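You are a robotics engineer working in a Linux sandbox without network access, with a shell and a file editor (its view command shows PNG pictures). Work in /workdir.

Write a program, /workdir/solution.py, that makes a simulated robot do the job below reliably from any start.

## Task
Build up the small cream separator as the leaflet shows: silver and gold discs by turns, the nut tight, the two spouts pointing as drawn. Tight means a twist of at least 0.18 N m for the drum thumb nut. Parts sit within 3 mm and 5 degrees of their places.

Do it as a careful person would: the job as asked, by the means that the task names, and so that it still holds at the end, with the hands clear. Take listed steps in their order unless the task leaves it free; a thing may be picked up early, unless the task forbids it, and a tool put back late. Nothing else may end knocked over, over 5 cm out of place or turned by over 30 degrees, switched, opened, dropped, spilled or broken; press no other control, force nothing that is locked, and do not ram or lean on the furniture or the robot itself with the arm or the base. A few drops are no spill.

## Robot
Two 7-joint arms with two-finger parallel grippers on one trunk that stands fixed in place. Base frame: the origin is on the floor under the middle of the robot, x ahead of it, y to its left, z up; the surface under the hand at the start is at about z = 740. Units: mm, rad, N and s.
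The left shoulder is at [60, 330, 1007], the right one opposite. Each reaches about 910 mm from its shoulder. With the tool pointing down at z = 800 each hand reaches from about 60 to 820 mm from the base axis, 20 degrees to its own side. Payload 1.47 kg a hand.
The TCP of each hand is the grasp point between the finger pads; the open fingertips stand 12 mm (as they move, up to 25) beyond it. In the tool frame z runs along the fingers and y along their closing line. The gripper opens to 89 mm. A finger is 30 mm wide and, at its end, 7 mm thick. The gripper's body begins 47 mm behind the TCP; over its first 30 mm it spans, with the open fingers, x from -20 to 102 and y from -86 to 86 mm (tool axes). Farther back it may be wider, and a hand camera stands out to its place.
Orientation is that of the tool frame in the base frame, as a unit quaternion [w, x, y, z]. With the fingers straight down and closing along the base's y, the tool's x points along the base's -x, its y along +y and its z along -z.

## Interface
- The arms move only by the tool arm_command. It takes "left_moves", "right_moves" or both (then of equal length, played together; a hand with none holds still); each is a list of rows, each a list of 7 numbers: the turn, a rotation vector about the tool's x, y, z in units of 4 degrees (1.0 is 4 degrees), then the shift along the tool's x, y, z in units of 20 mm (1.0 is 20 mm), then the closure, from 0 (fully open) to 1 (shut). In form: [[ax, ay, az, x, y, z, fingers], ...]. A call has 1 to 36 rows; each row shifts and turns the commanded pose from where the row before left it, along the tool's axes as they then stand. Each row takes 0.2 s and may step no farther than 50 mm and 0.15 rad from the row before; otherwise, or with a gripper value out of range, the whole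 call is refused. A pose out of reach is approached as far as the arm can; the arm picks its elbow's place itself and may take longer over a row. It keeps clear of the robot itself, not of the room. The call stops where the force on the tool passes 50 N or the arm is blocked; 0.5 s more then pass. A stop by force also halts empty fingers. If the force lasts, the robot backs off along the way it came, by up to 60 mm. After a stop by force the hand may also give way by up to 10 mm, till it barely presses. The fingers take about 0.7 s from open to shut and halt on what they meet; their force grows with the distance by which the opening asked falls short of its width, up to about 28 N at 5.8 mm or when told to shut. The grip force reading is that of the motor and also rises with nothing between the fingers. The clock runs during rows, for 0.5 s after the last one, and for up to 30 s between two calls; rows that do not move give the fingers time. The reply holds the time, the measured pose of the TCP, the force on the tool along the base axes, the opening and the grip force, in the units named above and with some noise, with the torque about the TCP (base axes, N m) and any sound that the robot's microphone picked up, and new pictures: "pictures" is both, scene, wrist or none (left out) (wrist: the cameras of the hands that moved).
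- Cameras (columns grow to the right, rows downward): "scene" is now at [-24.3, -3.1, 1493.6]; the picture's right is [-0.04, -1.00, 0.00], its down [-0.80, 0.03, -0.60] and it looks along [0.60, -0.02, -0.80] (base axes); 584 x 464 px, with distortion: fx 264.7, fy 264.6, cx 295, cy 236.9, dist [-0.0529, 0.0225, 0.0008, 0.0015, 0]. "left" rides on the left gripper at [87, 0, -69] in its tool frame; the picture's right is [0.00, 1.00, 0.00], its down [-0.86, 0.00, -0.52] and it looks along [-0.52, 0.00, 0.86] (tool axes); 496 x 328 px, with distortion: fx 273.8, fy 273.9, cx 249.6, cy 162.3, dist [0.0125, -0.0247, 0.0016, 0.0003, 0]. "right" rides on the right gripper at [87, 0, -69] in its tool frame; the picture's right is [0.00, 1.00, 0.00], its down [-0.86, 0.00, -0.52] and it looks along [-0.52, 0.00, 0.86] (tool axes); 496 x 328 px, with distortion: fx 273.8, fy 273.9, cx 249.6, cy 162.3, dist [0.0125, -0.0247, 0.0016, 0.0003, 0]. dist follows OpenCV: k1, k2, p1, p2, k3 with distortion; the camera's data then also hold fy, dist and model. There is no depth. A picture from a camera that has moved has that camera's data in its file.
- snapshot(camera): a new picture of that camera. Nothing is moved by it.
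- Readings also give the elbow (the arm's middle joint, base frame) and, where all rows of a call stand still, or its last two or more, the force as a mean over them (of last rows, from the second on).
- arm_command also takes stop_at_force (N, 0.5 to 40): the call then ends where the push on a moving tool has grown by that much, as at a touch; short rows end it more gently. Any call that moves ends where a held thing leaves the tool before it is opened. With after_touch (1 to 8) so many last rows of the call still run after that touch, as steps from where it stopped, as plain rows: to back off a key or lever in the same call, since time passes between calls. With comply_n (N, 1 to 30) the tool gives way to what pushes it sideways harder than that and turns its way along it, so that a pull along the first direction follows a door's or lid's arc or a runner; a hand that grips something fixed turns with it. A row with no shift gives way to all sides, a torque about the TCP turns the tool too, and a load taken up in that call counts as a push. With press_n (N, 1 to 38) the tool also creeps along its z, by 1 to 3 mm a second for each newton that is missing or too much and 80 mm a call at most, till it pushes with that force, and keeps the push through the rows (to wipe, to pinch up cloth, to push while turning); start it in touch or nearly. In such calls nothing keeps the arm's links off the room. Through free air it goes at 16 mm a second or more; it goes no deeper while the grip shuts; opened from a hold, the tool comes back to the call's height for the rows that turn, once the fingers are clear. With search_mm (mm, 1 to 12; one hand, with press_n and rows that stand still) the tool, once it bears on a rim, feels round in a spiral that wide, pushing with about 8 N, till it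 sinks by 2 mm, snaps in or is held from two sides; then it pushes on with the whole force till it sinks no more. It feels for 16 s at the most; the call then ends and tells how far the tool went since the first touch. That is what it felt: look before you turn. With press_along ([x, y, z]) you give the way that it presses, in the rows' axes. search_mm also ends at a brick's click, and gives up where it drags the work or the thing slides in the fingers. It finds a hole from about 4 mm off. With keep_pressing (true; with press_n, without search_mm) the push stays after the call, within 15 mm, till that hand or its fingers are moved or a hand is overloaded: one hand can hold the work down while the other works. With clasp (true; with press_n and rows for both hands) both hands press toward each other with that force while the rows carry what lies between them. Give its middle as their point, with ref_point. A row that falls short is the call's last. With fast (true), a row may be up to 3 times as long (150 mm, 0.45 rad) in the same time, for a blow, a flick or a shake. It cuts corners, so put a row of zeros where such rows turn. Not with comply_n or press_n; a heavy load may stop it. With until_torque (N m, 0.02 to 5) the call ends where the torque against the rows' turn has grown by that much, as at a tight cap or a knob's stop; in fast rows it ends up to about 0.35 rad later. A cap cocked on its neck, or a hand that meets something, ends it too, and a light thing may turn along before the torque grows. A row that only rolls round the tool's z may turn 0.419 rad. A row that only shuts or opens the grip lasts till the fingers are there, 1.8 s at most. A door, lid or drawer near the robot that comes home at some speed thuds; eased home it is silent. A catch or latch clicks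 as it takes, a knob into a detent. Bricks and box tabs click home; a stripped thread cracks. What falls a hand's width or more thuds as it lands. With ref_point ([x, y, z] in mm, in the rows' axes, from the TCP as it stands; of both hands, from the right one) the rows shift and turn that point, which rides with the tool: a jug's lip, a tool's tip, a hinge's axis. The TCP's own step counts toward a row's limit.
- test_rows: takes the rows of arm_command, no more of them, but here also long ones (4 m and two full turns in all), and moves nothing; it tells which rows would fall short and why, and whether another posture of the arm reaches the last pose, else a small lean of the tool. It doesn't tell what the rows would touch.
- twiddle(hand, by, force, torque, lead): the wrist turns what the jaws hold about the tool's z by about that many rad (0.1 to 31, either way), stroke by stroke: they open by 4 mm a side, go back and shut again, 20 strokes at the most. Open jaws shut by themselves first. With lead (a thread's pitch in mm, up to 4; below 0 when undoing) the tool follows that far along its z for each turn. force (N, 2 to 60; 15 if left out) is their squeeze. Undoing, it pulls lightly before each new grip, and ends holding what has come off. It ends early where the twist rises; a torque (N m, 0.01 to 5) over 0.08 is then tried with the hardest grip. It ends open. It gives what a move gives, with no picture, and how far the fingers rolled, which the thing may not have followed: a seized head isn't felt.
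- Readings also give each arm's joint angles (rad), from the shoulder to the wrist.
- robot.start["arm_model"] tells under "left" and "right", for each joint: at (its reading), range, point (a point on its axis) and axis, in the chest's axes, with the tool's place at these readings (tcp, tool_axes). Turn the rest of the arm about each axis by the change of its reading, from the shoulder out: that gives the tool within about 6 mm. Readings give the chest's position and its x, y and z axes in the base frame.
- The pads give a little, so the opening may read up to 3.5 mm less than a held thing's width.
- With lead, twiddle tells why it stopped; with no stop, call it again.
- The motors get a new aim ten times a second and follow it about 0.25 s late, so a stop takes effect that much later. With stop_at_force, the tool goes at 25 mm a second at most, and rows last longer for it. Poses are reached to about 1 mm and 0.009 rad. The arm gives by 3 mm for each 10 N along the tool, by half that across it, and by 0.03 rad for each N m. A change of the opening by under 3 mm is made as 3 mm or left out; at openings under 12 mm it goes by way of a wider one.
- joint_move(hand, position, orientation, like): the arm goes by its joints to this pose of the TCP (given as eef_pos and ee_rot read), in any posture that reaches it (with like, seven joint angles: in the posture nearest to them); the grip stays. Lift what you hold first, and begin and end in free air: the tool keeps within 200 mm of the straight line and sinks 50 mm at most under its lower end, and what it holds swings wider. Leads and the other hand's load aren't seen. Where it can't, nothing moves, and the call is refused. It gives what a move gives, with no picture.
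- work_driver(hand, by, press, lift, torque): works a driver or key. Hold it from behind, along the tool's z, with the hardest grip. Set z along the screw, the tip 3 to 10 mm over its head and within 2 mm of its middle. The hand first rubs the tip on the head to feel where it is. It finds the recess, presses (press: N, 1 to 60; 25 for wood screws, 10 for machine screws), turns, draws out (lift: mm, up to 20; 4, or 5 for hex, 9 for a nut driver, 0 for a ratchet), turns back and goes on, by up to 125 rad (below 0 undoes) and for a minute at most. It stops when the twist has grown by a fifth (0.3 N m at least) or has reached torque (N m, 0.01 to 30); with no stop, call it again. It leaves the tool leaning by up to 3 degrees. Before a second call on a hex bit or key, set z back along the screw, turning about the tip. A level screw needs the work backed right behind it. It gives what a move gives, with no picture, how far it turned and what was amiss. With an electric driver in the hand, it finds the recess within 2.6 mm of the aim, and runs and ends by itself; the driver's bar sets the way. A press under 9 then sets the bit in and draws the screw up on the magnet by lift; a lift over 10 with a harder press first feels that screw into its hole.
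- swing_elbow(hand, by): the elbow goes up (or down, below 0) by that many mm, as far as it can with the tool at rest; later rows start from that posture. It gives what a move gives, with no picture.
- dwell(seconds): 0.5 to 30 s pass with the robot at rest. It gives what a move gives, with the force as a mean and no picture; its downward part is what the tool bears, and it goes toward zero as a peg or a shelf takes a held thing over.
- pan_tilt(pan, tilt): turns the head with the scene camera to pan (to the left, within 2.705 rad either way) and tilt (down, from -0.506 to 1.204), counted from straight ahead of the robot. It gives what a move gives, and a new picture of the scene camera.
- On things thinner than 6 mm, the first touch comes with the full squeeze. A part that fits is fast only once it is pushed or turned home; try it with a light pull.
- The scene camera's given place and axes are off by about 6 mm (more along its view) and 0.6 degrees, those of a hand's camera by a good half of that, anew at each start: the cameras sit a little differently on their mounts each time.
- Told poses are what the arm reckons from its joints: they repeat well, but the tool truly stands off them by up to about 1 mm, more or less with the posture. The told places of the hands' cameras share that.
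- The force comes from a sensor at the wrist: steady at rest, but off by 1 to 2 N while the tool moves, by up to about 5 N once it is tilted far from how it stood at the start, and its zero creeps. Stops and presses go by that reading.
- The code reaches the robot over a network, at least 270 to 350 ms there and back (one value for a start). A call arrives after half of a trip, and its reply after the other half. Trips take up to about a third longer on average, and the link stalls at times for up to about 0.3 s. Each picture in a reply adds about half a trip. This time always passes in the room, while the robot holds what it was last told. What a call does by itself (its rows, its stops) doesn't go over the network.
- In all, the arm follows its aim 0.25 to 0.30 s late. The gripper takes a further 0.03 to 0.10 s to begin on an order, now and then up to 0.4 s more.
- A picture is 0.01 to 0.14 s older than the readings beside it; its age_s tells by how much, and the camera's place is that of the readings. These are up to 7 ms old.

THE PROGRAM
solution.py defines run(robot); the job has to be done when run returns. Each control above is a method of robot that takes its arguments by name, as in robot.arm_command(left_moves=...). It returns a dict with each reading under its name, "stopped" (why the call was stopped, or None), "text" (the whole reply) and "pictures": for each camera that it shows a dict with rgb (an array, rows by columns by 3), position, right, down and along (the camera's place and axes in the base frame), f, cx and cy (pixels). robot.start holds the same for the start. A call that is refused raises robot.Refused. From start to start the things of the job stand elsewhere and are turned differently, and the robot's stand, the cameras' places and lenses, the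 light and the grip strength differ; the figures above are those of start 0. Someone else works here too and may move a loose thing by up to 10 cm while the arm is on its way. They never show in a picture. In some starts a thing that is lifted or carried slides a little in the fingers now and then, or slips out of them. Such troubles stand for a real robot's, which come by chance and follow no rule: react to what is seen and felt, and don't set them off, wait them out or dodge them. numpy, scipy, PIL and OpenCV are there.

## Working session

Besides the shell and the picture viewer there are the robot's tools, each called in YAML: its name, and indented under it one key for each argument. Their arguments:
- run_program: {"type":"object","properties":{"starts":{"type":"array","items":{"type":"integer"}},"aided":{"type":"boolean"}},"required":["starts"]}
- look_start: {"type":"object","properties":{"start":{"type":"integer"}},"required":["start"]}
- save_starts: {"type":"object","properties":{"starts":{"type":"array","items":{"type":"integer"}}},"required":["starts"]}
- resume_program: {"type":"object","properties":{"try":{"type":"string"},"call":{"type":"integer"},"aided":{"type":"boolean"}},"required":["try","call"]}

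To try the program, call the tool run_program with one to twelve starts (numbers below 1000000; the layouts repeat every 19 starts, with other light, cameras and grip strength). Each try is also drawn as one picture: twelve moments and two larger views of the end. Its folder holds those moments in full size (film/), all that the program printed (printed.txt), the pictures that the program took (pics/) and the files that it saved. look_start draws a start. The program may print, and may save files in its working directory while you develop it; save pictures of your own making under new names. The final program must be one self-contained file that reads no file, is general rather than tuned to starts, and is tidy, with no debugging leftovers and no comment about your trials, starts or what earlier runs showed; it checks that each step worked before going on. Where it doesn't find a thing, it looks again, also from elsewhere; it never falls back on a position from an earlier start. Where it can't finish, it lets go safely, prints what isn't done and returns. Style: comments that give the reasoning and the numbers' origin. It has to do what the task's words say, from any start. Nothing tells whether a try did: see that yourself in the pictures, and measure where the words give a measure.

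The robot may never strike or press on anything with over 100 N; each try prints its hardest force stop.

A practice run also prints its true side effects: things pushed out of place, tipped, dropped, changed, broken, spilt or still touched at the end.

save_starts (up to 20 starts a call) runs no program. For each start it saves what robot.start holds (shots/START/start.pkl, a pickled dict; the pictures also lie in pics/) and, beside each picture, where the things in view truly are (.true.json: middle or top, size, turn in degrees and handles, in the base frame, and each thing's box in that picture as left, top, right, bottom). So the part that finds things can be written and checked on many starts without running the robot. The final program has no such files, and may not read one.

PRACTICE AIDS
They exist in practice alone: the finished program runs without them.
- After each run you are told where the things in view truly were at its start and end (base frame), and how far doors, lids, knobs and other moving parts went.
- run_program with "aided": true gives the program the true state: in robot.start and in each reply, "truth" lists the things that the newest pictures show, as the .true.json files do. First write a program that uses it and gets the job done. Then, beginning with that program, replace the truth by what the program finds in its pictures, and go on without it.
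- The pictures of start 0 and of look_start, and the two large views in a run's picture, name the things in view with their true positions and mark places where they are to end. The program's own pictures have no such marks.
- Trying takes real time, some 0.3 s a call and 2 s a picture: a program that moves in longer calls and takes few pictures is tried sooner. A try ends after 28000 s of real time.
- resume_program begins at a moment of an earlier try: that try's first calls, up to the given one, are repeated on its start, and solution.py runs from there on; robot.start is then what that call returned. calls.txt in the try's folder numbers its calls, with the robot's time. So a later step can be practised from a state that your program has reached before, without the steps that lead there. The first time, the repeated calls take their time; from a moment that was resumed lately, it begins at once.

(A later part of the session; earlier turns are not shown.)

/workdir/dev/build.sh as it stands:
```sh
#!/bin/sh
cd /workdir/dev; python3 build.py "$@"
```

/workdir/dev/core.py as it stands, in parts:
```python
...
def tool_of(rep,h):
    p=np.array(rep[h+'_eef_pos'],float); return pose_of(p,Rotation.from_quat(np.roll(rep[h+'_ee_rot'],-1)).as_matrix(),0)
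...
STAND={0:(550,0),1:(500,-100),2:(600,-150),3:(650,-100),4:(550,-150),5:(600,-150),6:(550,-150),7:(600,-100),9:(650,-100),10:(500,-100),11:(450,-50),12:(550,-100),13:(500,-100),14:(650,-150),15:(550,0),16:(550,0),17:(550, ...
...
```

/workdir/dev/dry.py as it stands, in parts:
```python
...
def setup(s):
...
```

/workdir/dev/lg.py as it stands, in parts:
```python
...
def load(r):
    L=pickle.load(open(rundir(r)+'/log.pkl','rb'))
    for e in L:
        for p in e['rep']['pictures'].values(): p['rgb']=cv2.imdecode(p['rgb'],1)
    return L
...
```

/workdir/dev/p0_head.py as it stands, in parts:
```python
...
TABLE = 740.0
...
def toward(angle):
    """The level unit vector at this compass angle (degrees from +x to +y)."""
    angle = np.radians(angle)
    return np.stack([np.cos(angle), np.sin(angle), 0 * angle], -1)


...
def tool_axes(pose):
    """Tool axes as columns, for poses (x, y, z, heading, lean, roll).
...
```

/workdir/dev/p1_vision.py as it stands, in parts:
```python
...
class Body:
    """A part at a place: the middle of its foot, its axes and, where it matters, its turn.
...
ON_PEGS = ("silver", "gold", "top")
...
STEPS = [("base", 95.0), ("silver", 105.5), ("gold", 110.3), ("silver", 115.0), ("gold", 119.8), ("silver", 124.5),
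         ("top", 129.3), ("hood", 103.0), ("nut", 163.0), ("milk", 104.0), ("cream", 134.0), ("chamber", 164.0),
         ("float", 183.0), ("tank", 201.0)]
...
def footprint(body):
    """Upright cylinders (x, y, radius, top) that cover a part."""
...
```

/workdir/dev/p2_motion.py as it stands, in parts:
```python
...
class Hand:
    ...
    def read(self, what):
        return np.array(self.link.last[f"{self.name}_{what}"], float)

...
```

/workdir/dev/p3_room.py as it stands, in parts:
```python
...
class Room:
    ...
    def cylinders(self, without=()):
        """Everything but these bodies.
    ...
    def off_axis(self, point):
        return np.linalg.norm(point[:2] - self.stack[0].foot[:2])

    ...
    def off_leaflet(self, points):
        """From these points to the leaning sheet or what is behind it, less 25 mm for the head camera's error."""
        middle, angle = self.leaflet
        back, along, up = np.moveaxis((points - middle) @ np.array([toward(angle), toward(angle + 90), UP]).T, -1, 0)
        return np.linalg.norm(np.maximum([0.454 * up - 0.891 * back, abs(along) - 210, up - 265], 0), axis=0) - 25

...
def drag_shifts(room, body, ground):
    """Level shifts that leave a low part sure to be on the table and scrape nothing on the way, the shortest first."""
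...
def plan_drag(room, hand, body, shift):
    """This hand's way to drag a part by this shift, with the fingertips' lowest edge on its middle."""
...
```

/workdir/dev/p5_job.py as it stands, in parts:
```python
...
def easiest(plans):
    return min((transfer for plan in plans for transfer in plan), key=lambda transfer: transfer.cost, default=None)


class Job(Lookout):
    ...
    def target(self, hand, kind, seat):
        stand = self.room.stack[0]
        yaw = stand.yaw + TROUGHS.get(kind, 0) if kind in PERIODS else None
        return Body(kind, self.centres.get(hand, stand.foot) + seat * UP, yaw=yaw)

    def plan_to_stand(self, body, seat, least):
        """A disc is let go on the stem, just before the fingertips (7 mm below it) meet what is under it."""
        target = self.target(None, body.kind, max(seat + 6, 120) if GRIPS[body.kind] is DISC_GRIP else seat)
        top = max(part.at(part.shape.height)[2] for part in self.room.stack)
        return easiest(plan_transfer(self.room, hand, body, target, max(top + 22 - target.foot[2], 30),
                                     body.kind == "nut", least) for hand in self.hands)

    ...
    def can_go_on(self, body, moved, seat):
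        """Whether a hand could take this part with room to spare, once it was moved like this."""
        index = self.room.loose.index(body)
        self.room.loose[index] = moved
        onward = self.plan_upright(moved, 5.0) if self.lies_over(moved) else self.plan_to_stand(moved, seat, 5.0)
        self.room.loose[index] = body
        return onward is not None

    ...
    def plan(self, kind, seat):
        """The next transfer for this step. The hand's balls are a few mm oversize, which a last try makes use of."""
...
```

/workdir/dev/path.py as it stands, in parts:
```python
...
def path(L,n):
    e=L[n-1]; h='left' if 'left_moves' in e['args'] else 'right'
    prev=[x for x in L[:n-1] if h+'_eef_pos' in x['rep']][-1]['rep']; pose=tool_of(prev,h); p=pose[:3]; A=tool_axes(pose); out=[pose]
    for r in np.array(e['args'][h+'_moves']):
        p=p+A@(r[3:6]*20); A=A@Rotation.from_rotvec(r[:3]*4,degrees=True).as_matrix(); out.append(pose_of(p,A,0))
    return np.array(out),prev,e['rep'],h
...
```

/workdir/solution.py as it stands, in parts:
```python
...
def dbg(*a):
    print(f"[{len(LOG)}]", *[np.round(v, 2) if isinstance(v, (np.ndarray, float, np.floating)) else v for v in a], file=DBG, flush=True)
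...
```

View /workdir/tmp/a.png

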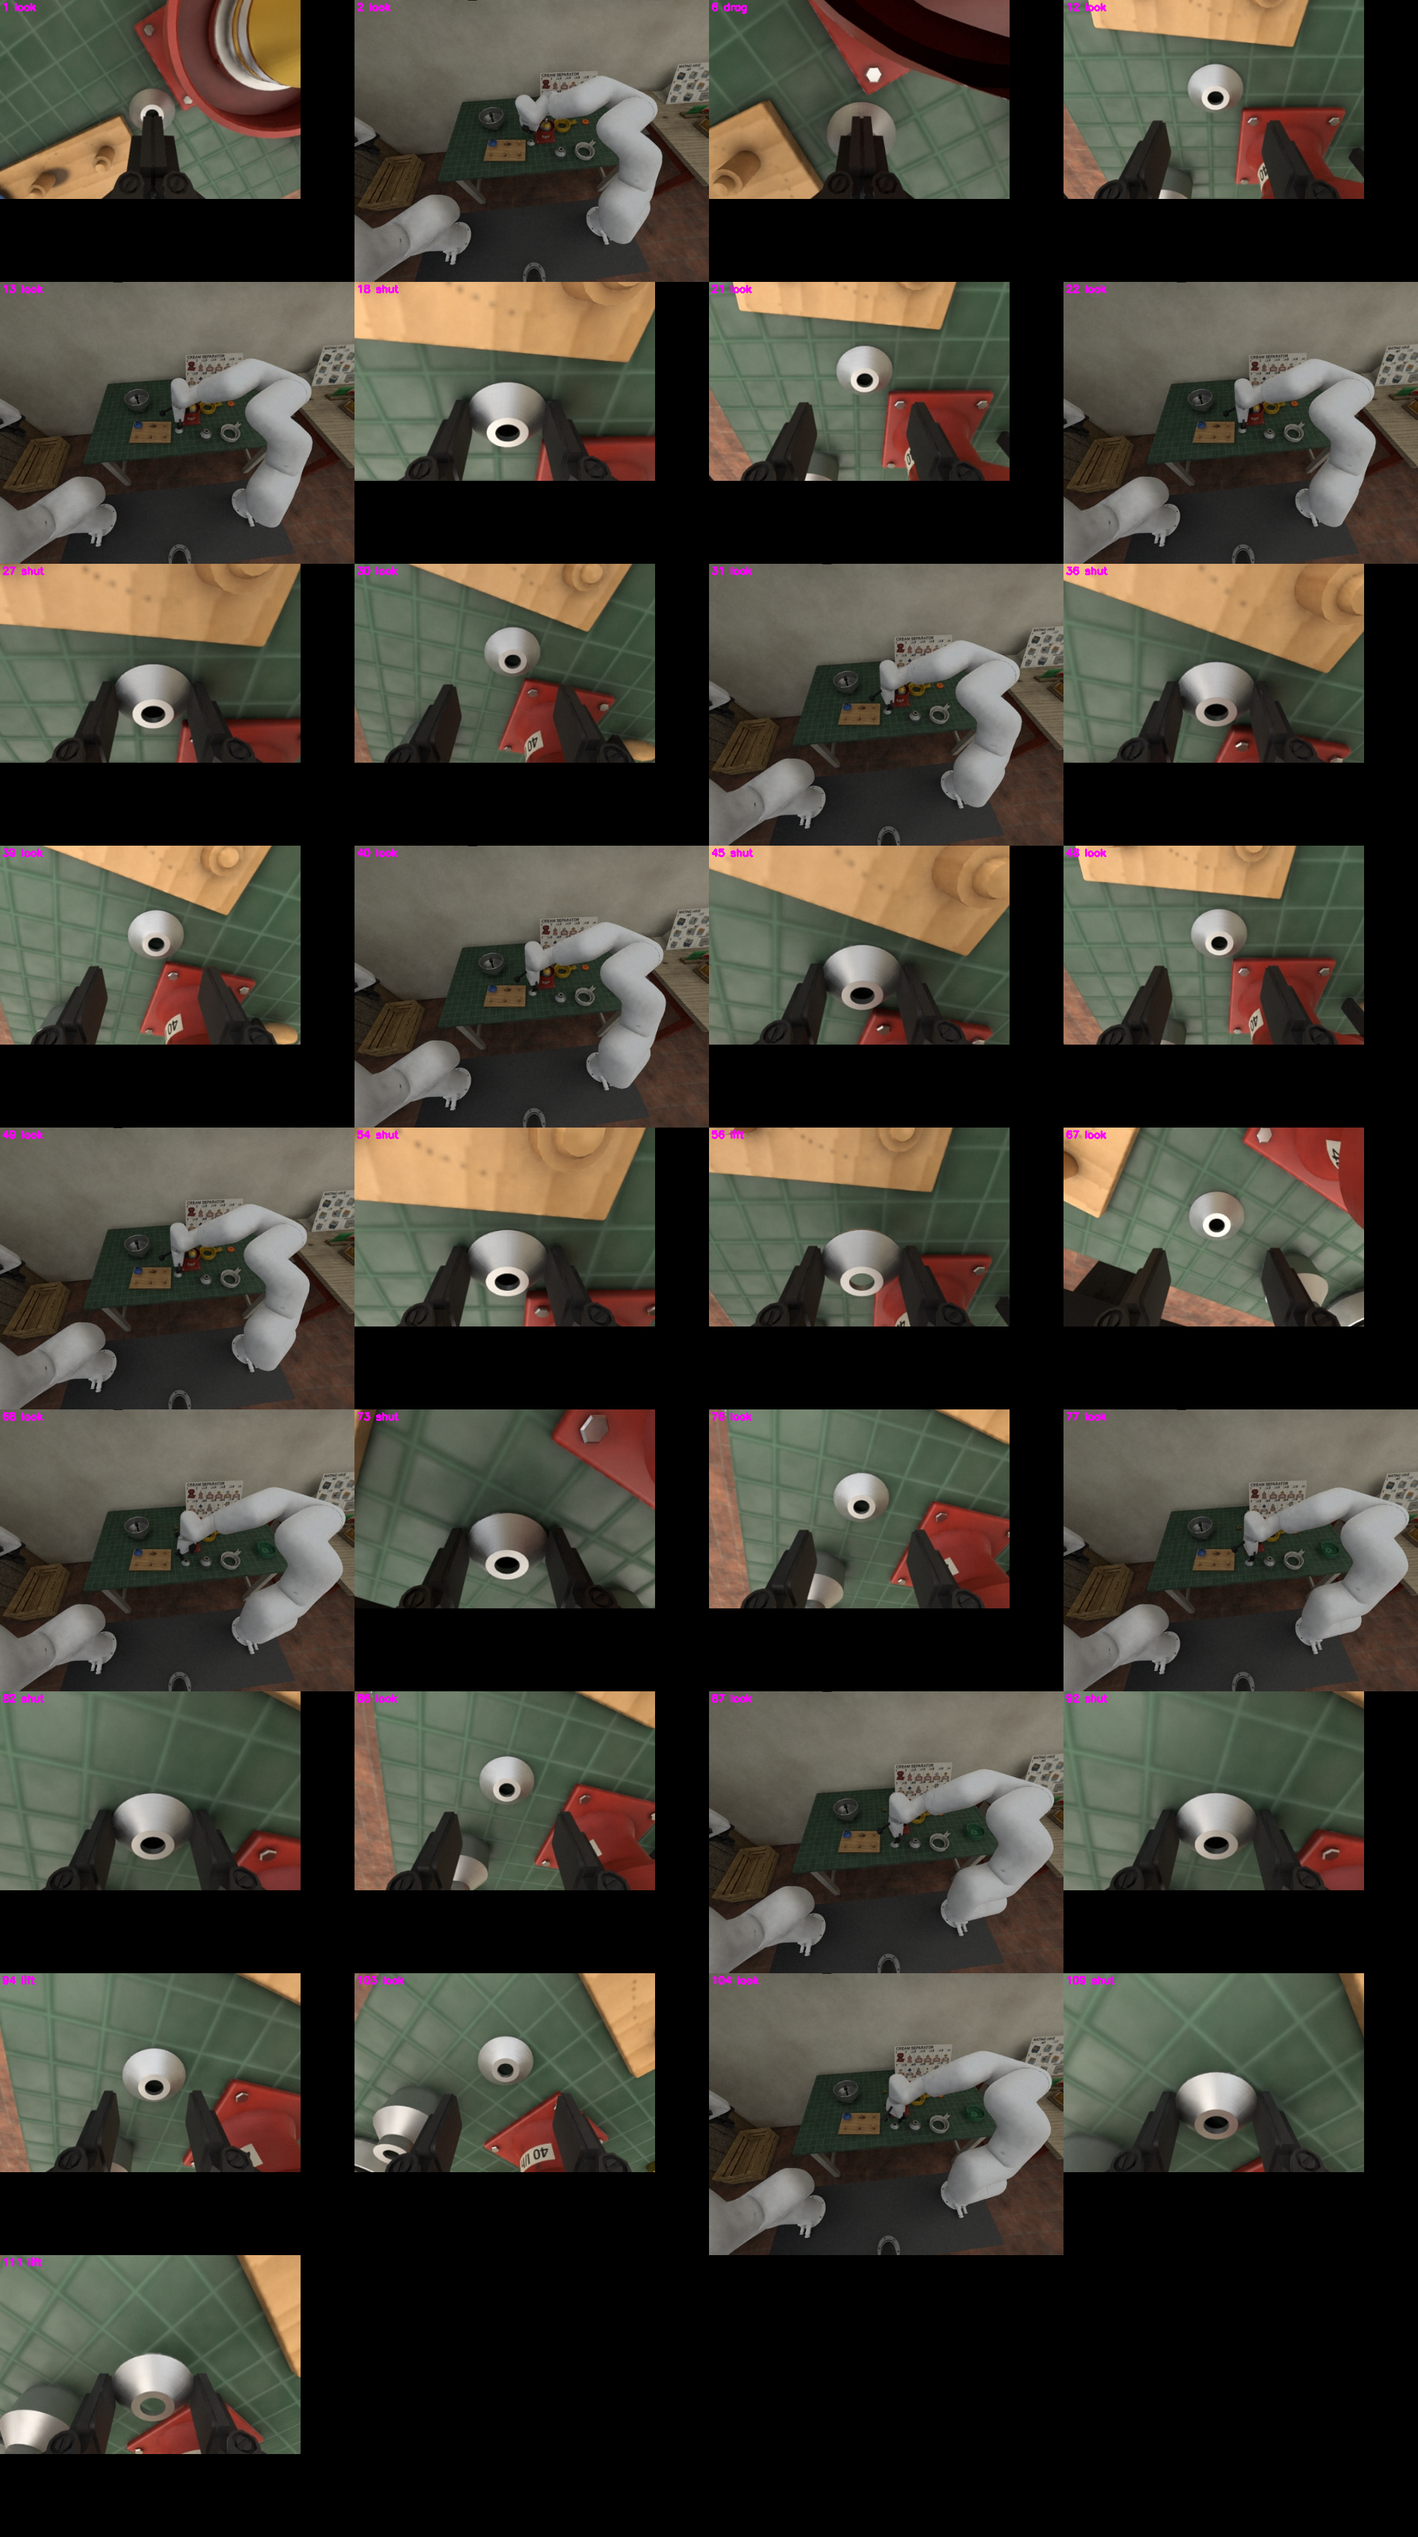

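```bash
cd /workdir/dev; cat > /tmp/fg.py <<'EOF'
import sys; sys.path.insert(0,'/workdir/dev')
from rz2 import *
rows=[]
for d in sorted(glob.glob('/workdir/runs/0[2-3]*')):
    if not os.path.exists(d+'/dbg.txt') or int(d.split('/')[-1][:3])<29: continue
    txt=open(d+'/dbg.txt').read()
    if '] touch' not in txt: continue
    L=pickle.load(open(d+'/log.pkl','rb'))
    for m in re.finditer(r'\[(\d+)\] touch',txt):
        n=int(m[1]); e=L[n-1]; h=[k for k in e['args'] if k.endswith('_moves')][0][:-6]
        r=e['rep']; r0=L[n-3]['rep']; ax=tool_axes(tool_of(r,h))
        F=np.array(r[h+'_wrist_force'])-r0[h+'_wrist_force']; T=(np.array(r[h+'_torque'])-r0[h+'_torque'])@ax
        g=L[n]['rep']; nxt=txt[m.end():].split('\n')[1:5]
        ok=not any('stays down' in l for l in nxt)
        T2=(np.array(g[h+'_torque'])-r0[h+'_torque'])@ax
        print(d[-11:],n,h[0],'Fz',F[2].round(1),'T',T[:2],'arm mm',(T[:2]/F[2]*1000).round(0),'roll',tool_of(r,h)[4:].round(2),'gap',g[h+'_finger_gap'],'T2',T2[0].round(2),'OK' if ok else '')
EOF
python3 /tmp/fg.py
```

```text
032_start26 138 r Fz 3.9 T [-0.07 -0.08] arm mm [-17. -22.] roll [-0.08  0.14] gap 55.7 T2 -0.07 
032_start26 146 r Fz 4.1 T [ 0.09 -0.11] arm mm [ 22. -26.] roll [0.04 0.11] gap 54.5 T2 0.06 OK
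032_start26 166 r Fz 3.7 T [ 0.06 -0.12] arm mm [ 17. -32.] roll [0.04 0.11] gap 53.9 T2 0.06 OK
037_start73 149 l Fz 2.9 T [ 0.04 -0.08] arm mm [ 12. -27.] roll [ 0.14 -0.08] gap 76.5 T2 -0.01 OK
039_start81 17 r Fz 3.4 T [ 0.05 -0.1 ] arm mm [ 15. -29.] roll [ 0.08 -0.08] gap 51.1 T2 0.12 
039_start81 26 r Fz 3.5 T [0.01 0.02] arm mm [3. 6.] roll [-0.16 -0.  ] gap 49.3 T2 -0.06 
039_start81 35 r Fz 4.0 T [ 0.11 -0.  ] arm mm [28. -0.] roll [-0.16  0.02] gap 49.0 T2 0.19 
039_start81 44 r Fz 3.5 T [ 0.05 -0.01] arm mm [15. -2.] roll [-0.16  0.02] gap 50.8 T2 0.07 
039_start81 53 r Fz 3.3 T [-0.01 -0.05] arm mm [ -3. -15.] roll [0.16 0.  ] gap 54.0 T2 0.12 OK
039_start81 72 r Fz 4.7 T [-0.03 -0.02] arm mm [-6. -3.] roll [-0.03 -0.11] gap 55.4 T2 -0.03 
039_start81 81 r Fz 3.8 T [ 0.06 -0.05] arm mm [ 17. -12.] roll [-0.07  0.09] gap 54.4 T2 0.16 
039_start81 91 r Fz 4.4 T [ 0.08 -0.06] arm mm [ 18. -14.] roll [-0.  0.] gap 54.0 T2 0.13 OK
039_start81 108 r Fz 4.3 T [0.09 0.07] arm mm [20. 16.] roll [-0.04  0.11] gap 54.0 T2 0.14 OK
```

```bash
cd /workdir/dev; ./build.sh state=37:73:154 count=1
```

```text
(no output)
```

resume_program:
  try: "runs/037_start73"
  call: 154
  aided: true

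```text
start 73: the program ran to its end; ended at 702 s after 43 calls; force stops 0; side effects: none; picture: runs/040_start73/film.png
truly, at the start (base frame, mm): drum base middle [378.0, 118.0, 779.0], turned 118.0 degrees; cone disc middle [458.0, 311.0, 771.0], turned -91.0 degrees; cone disc middle [372.0, 400.0, 771.0], turned -91.0 degrees; cone disc middle [369.0, 224.0, 771.0], turned -91.0 degrees; cone disc middle [457.0, 223.0, 771.0], turned -91.0 degrees; cone disc middle [370.0, 312.0, 771.0], turned -91.0 degrees; top disc middle [460.0, 399.0, 775.0], turned -91.0 degrees; drum hood middle [357.0, -44.0, 770.0], turned -29.0 degrees; milk spout middle [405.0, -220.0, 759.0], turned 159.0 degrees; cream spout middle [640.0, -218.0, 759.0], turned -100.0 degrees; float chamber middle [528.0, -427.0, 762.0], turned 27.0 degrees; float middle [664.0, -394.0, 752.0], turned -54.0 degrees; milk tank middle [642.0, 312.0, 794.0], turned 148.0 degrees; drum thumb nut middle [789.0, 63.0, 746.0], turned -122.0 degrees; peg board middle [414.0, 311.0, 760.0], turned -91.0 degrees; separator stand crank middle [652.0, 0.0, 781.0], turned to 0.0 degrees (shut 0.0, open 360.0)
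truly, at the end (base frame, mm): drum base middle [551.0, -1.0, 874.0], turned 90.0 degrees; cone disc middle [550.0, -1.0, 854.0], turned -105.0 degrees; cone disc middle [551.0, 0.0, 869.0], turned 101.0 degrees; cone disc middle [551.0, -1.0, 864.0], turned -108.0 degrees; cone disc middle [551.0, 0.0, 859.0], turned -107.0 degrees; cone disc middle [370.0, 312.0, 770.0], turned -90.0 degrees; top disc middle [460.0, 399.0, 775.0], turned -91.0 degrees; drum hood middle [357.0, -44.0, 770.0], turned -29.0 degrees; milk spout middle [405.0, -220.0, 759.0], turned 159.0 degrees; cream spout middle [640.0, -218.0, 759.0], turned -100.0 degrees; float chamber middle [528.0, -427.0, 762.0], turned 27.0 degrees; float middle [664.0, -394.0, 752.0], turned -54.0 degrees; milk tank middle [642.0, 312.0, 794.0], turned 148.0 degrees; drum thumb nut middle [789.0, 63.0, 746.0], turned -122.0 degrees; separator stand crank middle [652.0, 0.0, 781.0], turned to 0.0 degrees (shut 0.0, open 360.0); peg board middle [414.0, 311.0, 760.0], turned -91.0 degrees
truly, parts that move: separator stand crank turns from 0 (shut) to 360 (open) degrees: 0 at the start, 0 to 0 on the way, 0 at the end
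Trouble: the gold disc slipped out of the fingers.
calls 43 cpu 19.3
```

```bash
cd /workdir/dev; cut -c1-170 ../runs/040_start73/dbg.txt | grep -v strays | head -70
```

```text
[0] search ['gold'] [719.71 178.13 740.  ] 0
[3]   measure gold [807.83 212.75 746.79] tip 0.12 low -1.51 0.99
[3] ===== gold left [811.55 213.48 784.83  11.09  24.     0.  ] [761.55 213.48 784.83  11.09  24.     0.  ] -25.48
[4] look gold [-0.03 -0.04  0.01] 1.0 1.0
[8] drag [-0.22 -0.54 -4.23  0.08  0.24 -0.05] [-0.2  0.2  1.1]
[9] dragged [-0.22 -0.43 -5.45  0.08  0.27 -0.05] [ 0.3 -0.1  2.9]
[10] search ['gold'] [807.78 212.71 740.  ] 0
[11] search ['gold'] [761.32 213.05 740.  ] 0
[15]   measure gold [757.43 213.53 749.11] tip 0.18 low 0.77 0.96
[15] ===== gold left [757.4  213.52 763.09   0.     0.     0.  ] [548.03  -0.18 889.49 -34.09   0.     0.  ] -48.66
[16] look gold [-0.13 -0.12  0.  ] 1.0 0.99
[21] touch -4.61 -3.19 [-1.2  0.1  3. ]
[21] down 1.0 0.84
[22] gap 48.0 8.9 [-0.1 -0.9 10.6]
[22] stays down 0.0
[24] ===== gold left [757.27 213.4  763.09   0.     0.     0.  ] [548.03  -0.18 889.49 -34.09   0.     0.  ] -48.69
[25] look gold [ 0.85 -0.75 -0.04] 1.0 0.98
[30] touch -4.69 -3.19 [-1.   0.4  3.2]
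[30] down 1.0 0.85
[31] gap 54.0 17.7 [-0.6  0.1  5.3]
[32] shut [-0.24 -0.07  0.  ] 0.99 0.23
[33] held [ 0.56 -0.12 -0.06] tip 0.35 1.0 0.71 0.99 54.0
[34] held [ 0.98  0.08 -0.41] tip 0.46 1.0 0.59 0.99 54.0
[35] held [ 0.65  0.36 -0.14] tip 0.29 0.98 0.46 0.99 54.0
[37]   TEXT arm_command ['stopped in row 9 (left hand): the held thing left the tool; the commanded pose is now the measured one']
[37] placed 30.9 [-0.5 -0.4  0. ] 48.4 [0. 0. 0.]
[37] TROUBLE the gold disc slipped out of the fingers 
[43] check gold [-0.   -0.   -0.67] tip 0.38 0.9 0.85
```

```bash
cd /workdir/dev; cat dry.py; echo ------; cat dry3.py | head -60
```

```text
from core import *
import sys,time
def setup(s):
    job=Job(FakeRobot(s)); room=job.room
    B=true_bodies(s); room.stack=[B[-1]]; room.loose=B[:-1]
    discs=[b for b in room.loose if b.kind=='silver']
    for b in discs[1::2]: b.kind='gold'
    for b in room.loose:
        if b.kind not in PERIODS: b.yaw=None
    room.leaflet=find_leaflet(View(job.link.robot.start['pictures']['scene']))
    room.pegs=[b.foot for b in room.loose if b.foot[2]>750]; job.ground=[b.foot for b in room.loose]
    for h in job.hands: h.aim=h.home()
    return job
def play(job,t):
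    room=job.room; h=t.hand; grip=GRIPS[t.body.kind]
    r1=room.route(h,h.home(),raised(t.pick,LOOK_RISE),grip.opening)
    h.hold(t.body,t.pick); room.loose.remove(t.body)
    t0=time.time(); r2=room.route(h,raised(t.pick,30),raised(t.place,t.lift),grip.width,h.load); h.load=None
    return f"{t.body.kind[:3]}:{h.name[0]}"+(f"{r2[0][2]-t.pick[2]:.0f}{'' if len(r2)==5 else 'S'}/{time.time()-t0:.1f}" if r2 else '')+('' if r1 else '!R1')+('' if r2 else '!R2')
if __name__=='__main__':
  for s in map(int,sys.argv[1:]):
    job=setup(s); room=job.room; out=[]; t0=time.time()
    for kind,seat in STEPS:
        t=job.plan(kind,seat)
        if np.linalg.norm(t.target.foot[:2]-room.stack[0].foot[:2])>20:
            out.append(play(job,t)+f'>{t.target.foot[:2]}'); room.loose.append(Body(kind,t.target.foot,yaw=None if t.body.yaw is None else t.body.yaw+t.place[3]-t.pick[3])); t=job.plan(kind,seat)
        out.append(play(job,t))
        room.stack.append(job.target(None,kind,seat))
    print(s,' '.join(out),f'{time.time()-t0:.0f}s',flush=True)
------
from dry import *
for s in range(19):
    job=setup(s); room=job.room; n=8
    for k,seat in STEPS[:n]:
        room.loose.remove([b for b in room.loose if b.kind==k][0]); room.stack.append(job.target(None,k,seat))
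    old=[b for b in room.loose if b.kind=='nut'][0]; out=[]
    for b in (job.target(None,'nut',163.0), old):
        room.loose=[x for x in room.loose if x.kind!='nut']+[b]; room.nut_axis=-UP; o=''
        for _ in range(4):
            t=job.plan_upright(b,1.0) or job.plan_upright(b,-6.0)
            if t is None: o+='NONE'; break
            h=t.hand; r1=room.route(h,h.home(),raised(t.pick,LOOK_RISE),t.grip.opening); h.hold(b,t.pick); room.loose.remove(b)
            r2=room.route(h,raised(t.pick,60),raised(t.place,60),t.grip.width,h.load)
            room.nut_axis=tool_axes(t.place)@tool_axes(t.pick).T@room.axis_of(b)
            b=h.carried(t.place); h.load=None; tip=np.degrees(np.arccos(room.nut_axis[2]))
            o+=f"{h.name[0]}{t.pick[4]:.0f}>{t.place[4]:.0f}={tip:.0f}d{b.lowest()-740:.0f}"+('' if r1 else '!R1')+('' if r2 else '!R2')+','
            if tip<60: break
            b=Body('nut',b.middle(),Rotation.from_euler('ZY',[bearing(room.nut_axis),90],degrees=True).as_matrix()); b.foot[2]+=740-b.lowest(); room.loose.append(b)
        out.append(o)
    print(s,' | '.join(out),flush=True)
```

```bash
cd /workdir/dev; cat > mc.py <<'EOF'
from dry import *
mode=sys.argv[1]; rng=np.random.default_rng(int(sys.argv[2])); tally={}; t00=time.time()
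def truly_free(room,b,m=3):
    a=footprint(b)[:,None]; C=room.cylinders([b])[:-1]
    C=C.copy(); C[C[:,2]==56,2]=48
    return (np.linalg.norm(a[...,:2]-C[:,:2],axis=2)-a[...,2]-C[:,2]).min()>m and room.off_leaflet(b.foot)>b.shape.radius-15
while time.time()-t00<float(sys.argv[3]):
    s=int(rng.choice(list(STAND))); job=setup(s); room=job.room
    for n,(kind,seat) in enumerate(STEPS):
        b=[x for x in room.loose if x.kind==kind][0]; old=b.foot.copy()
        if (mode=='move')!=(kind in ON_PEGS) or mode=='drop':
            for _ in range(30):
                if mode=='move': b.foot=old+rng.uniform(30,100)*toward(rng.uniform(0,360))
                else: f=rng.uniform(0,1); b.foot=np.r_[(old*f+room.stack[0].foot*(1-f)+rng.normal(0,50,3))[:2],TABLE]
                if truly_free(room,b,3 if mode=='move' else -3): break
            else: b.foot=old
            keep=room.loose; room.loose=[x for x in keep if x.kind!=kind or x is b]; room.loose+=[Body('float',(2000,0,740))]*(len(keep)-len(room.loose)); t0=time.time()
            try:
                t=job.plan(kind,seat); r='drag' if isinstance(t.grip,Fingertip) else 'table' if room.off_axis(t.target.foot)>20 else 'ok'
                if r=='ok' and not job.plan_to_stand(b,seat,1.0): r='tight'
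            except Trouble: r='NONE'
            if r in('NONE',) or time.time()-t0>15: print(s,kind,r,np.round(b.foot),'rel stand',np.round(b.foot-room.stack[0].foot),b.yaw,f'{time.time()-t0:.0f}s',flush=True)
            tally.setdefault(kind,{}).setdefault(r,0); tally[kind][r]+=1; room.loose=keep
        if b in room.loose: room.loose.remove(b)
        room.stack.append(job.target(None,kind,seat))
print(tally)
EOF
(python3 mc.py move 1 400 > /tmp/m1.txt 2>&1 &); python3 mc.py drop 2 400 > /tmp/m2.txt 2>&1; sleep 20; cat /tmp/m1.txt /tmp/m2.txt
```

```text
3 tank NONE [924. 141. 740.] rel stand [274. 241.   0.] None 2s
3 tank NONE [931. 210. 740.] rel stand [281. 310.   0.] None 2s
{'base': {'ok': 60}, 'hood': {'ok': 60}, 'nut': {'table': 18, 'ok': 42}, 'milk': {'ok': 60}, 'cream': {'ok': 60}, 'chamber': {'ok': 60}, 'float': {'ok': 60}, 'tank': {'ok': 58, 'NONE': 2}}
10 nut table [ 511. -171.  740.] rel stand [ 11. -71.   0.] None 31s
15 silver NONE [542.  90. 740.] rel stand [-8. 90.  0.] None 1s
15 silver NONE [560. 109. 740.] rel stand [ 10. 109.   0.] None 1s
15 gold NONE [574. 103. 740.] rel stand [ 24. 103.   0.] None 3s
8 silver NONE [598.  -8. 740.] rel stand [-2. 92.  0.] None 0s
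{'base': {'ok': 35}, 'silver': {'ok': 69, 'drag': 29, 'NONE': 3, 'table': 4}, 'gold': {'ok': 44, 'drag': 22, 'table': 3, 'NONE': 1}, 'top': {'ok': 35}, 'hood': {'ok': 35}, 'nut': {'ok': 21, 'table': 13, 'drag': 1}, 'milk': {'ok': 35}, 'cream': {'ok': 35}, 'chamber': {'ok': 35}, 'float': {'ok': 35}, 'tank': {'ok': 35}}
```

```bash
cd /workdir/dev; cat > /tmp/d1.py <<'EOF'
import sys; sys.path.insert(0,'/workdir/dev')
from dry import *
for s,p in ((15,(542,90)),(15,(560,109)),(15,(574,103)),(8,(598,-8))):
    job=setup(s); room=job.room
    room.loose.remove([x for x in room.loose if x.kind=='base'][0]); room.stack.append(job.target(None,'base',95))
    b=[x for x in room.loose if x.kind=='silver'][0]; b.foot=np.r_[p,TABLE]
    S=list(drag_shifts(room,b,job.ground)); print(s,p,len(S),'pegs',np.round(room.pegs)[:,:2].tolist(),[(x.kind,x.foot[:2].round()) for x in room.loose if np.linalg.norm(x.foot-b.foot)<200 and x.kind not in ON_PEGS])
    for sh in S[:12]:
        t=easiest(plan_drag(room,h,b,sh) for h in job.hands); print('   ',sh.round(),t and t.pick.round(),t and job.can_go_on(b,t.target,105))
EOF
python3 /tmp/d1.py
```

```text
15 (542, 90) 1 pegs [[477.0, 270.0], [395.0, 364.0], [384.0, 188.0], [472.0, 183.0], [390.0, 276.0], [483.0, 358.0]] [('hood', array([420., -40.])), ('tank', array([653., 187.])), ('nut', array([470.,  71.]))]
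    [ 9. 49.  0.] [538.  92. 785. -29.  40.   0.] False
15 (560, 109) 1 pegs [[477.0, 270.0], [395.0, 364.0], [384.0, 188.0], [472.0, 183.0], [390.0, 276.0], [483.0, 358.0]] [('tank', array([653., 187.])), ('nut', array([470.,  71.]))]
    [-49.  -9.   0.] [556. 110. 785. -19.  40.   0.] False
15 (574, 103) 3 pegs [[477.0, 270.0], [395.0, 364.0], [384.0, 188.0], [472.0, 183.0], [390.0, 276.0], [483.0, 358.0]] [('tank', array([653., 187.])), ('nut', array([470.,  71.]))]
    [-50.   0.   0.] [567. 105. 784. -20.  46.   0.] False
    [-49.   9.   0.] [ 568.   93.  783. -124.    8.    0.] False
    [-25.  43.   0.] [567. 105. 784. -20.  46.   0.] False
8 (598, -8) 1 pegs [[505.0, 100.0], [420.0, 191.0], [414.0, 15.0], [502.0, 12.0], [417.0, 103.0], [508.0, 188.0]] [('hood', array([486., -93.])), ('nut', array([607.,  30.]))]
    [90.  0.  0.] [598.  -8. 785. -72.  32.   0.] True
```

```bash
cd /workdir/dev; ./build.sh; cp p?_*.py bak6/; cat sm.sh
```

```text
#!/bin/sh
# summary of troubles in a run
for d in /workdir/runs/$1*; do echo "== $(basename $d)"; grep -E "TROUBLE|INJECT|measure |SHORT|no look|stays|touch |felt|GAVE|Traceback|rolled \[|=====" $d/dbg.txt | sed -E 's/ +/ /g; s/===== (\w+) (\w)\w+ \[ ?([-0-9]+)\.[0-9]* ([-0-9]+).*/=\1:\2(\3,\4)/; s/stopped short \(stopped in row ([0-9]+).*left the tool.*/SLIP \1/; s/\.([0-9])[0-9]/.\1/g; s/TROUBLE the/!!/' | awk '/\] =/{p=$0; if(f)print; f=0; next} {if(p!=""&&!q[p]++ && !seen[p])print p; print; f=1}' | uniq | cut -c1-150; done
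```

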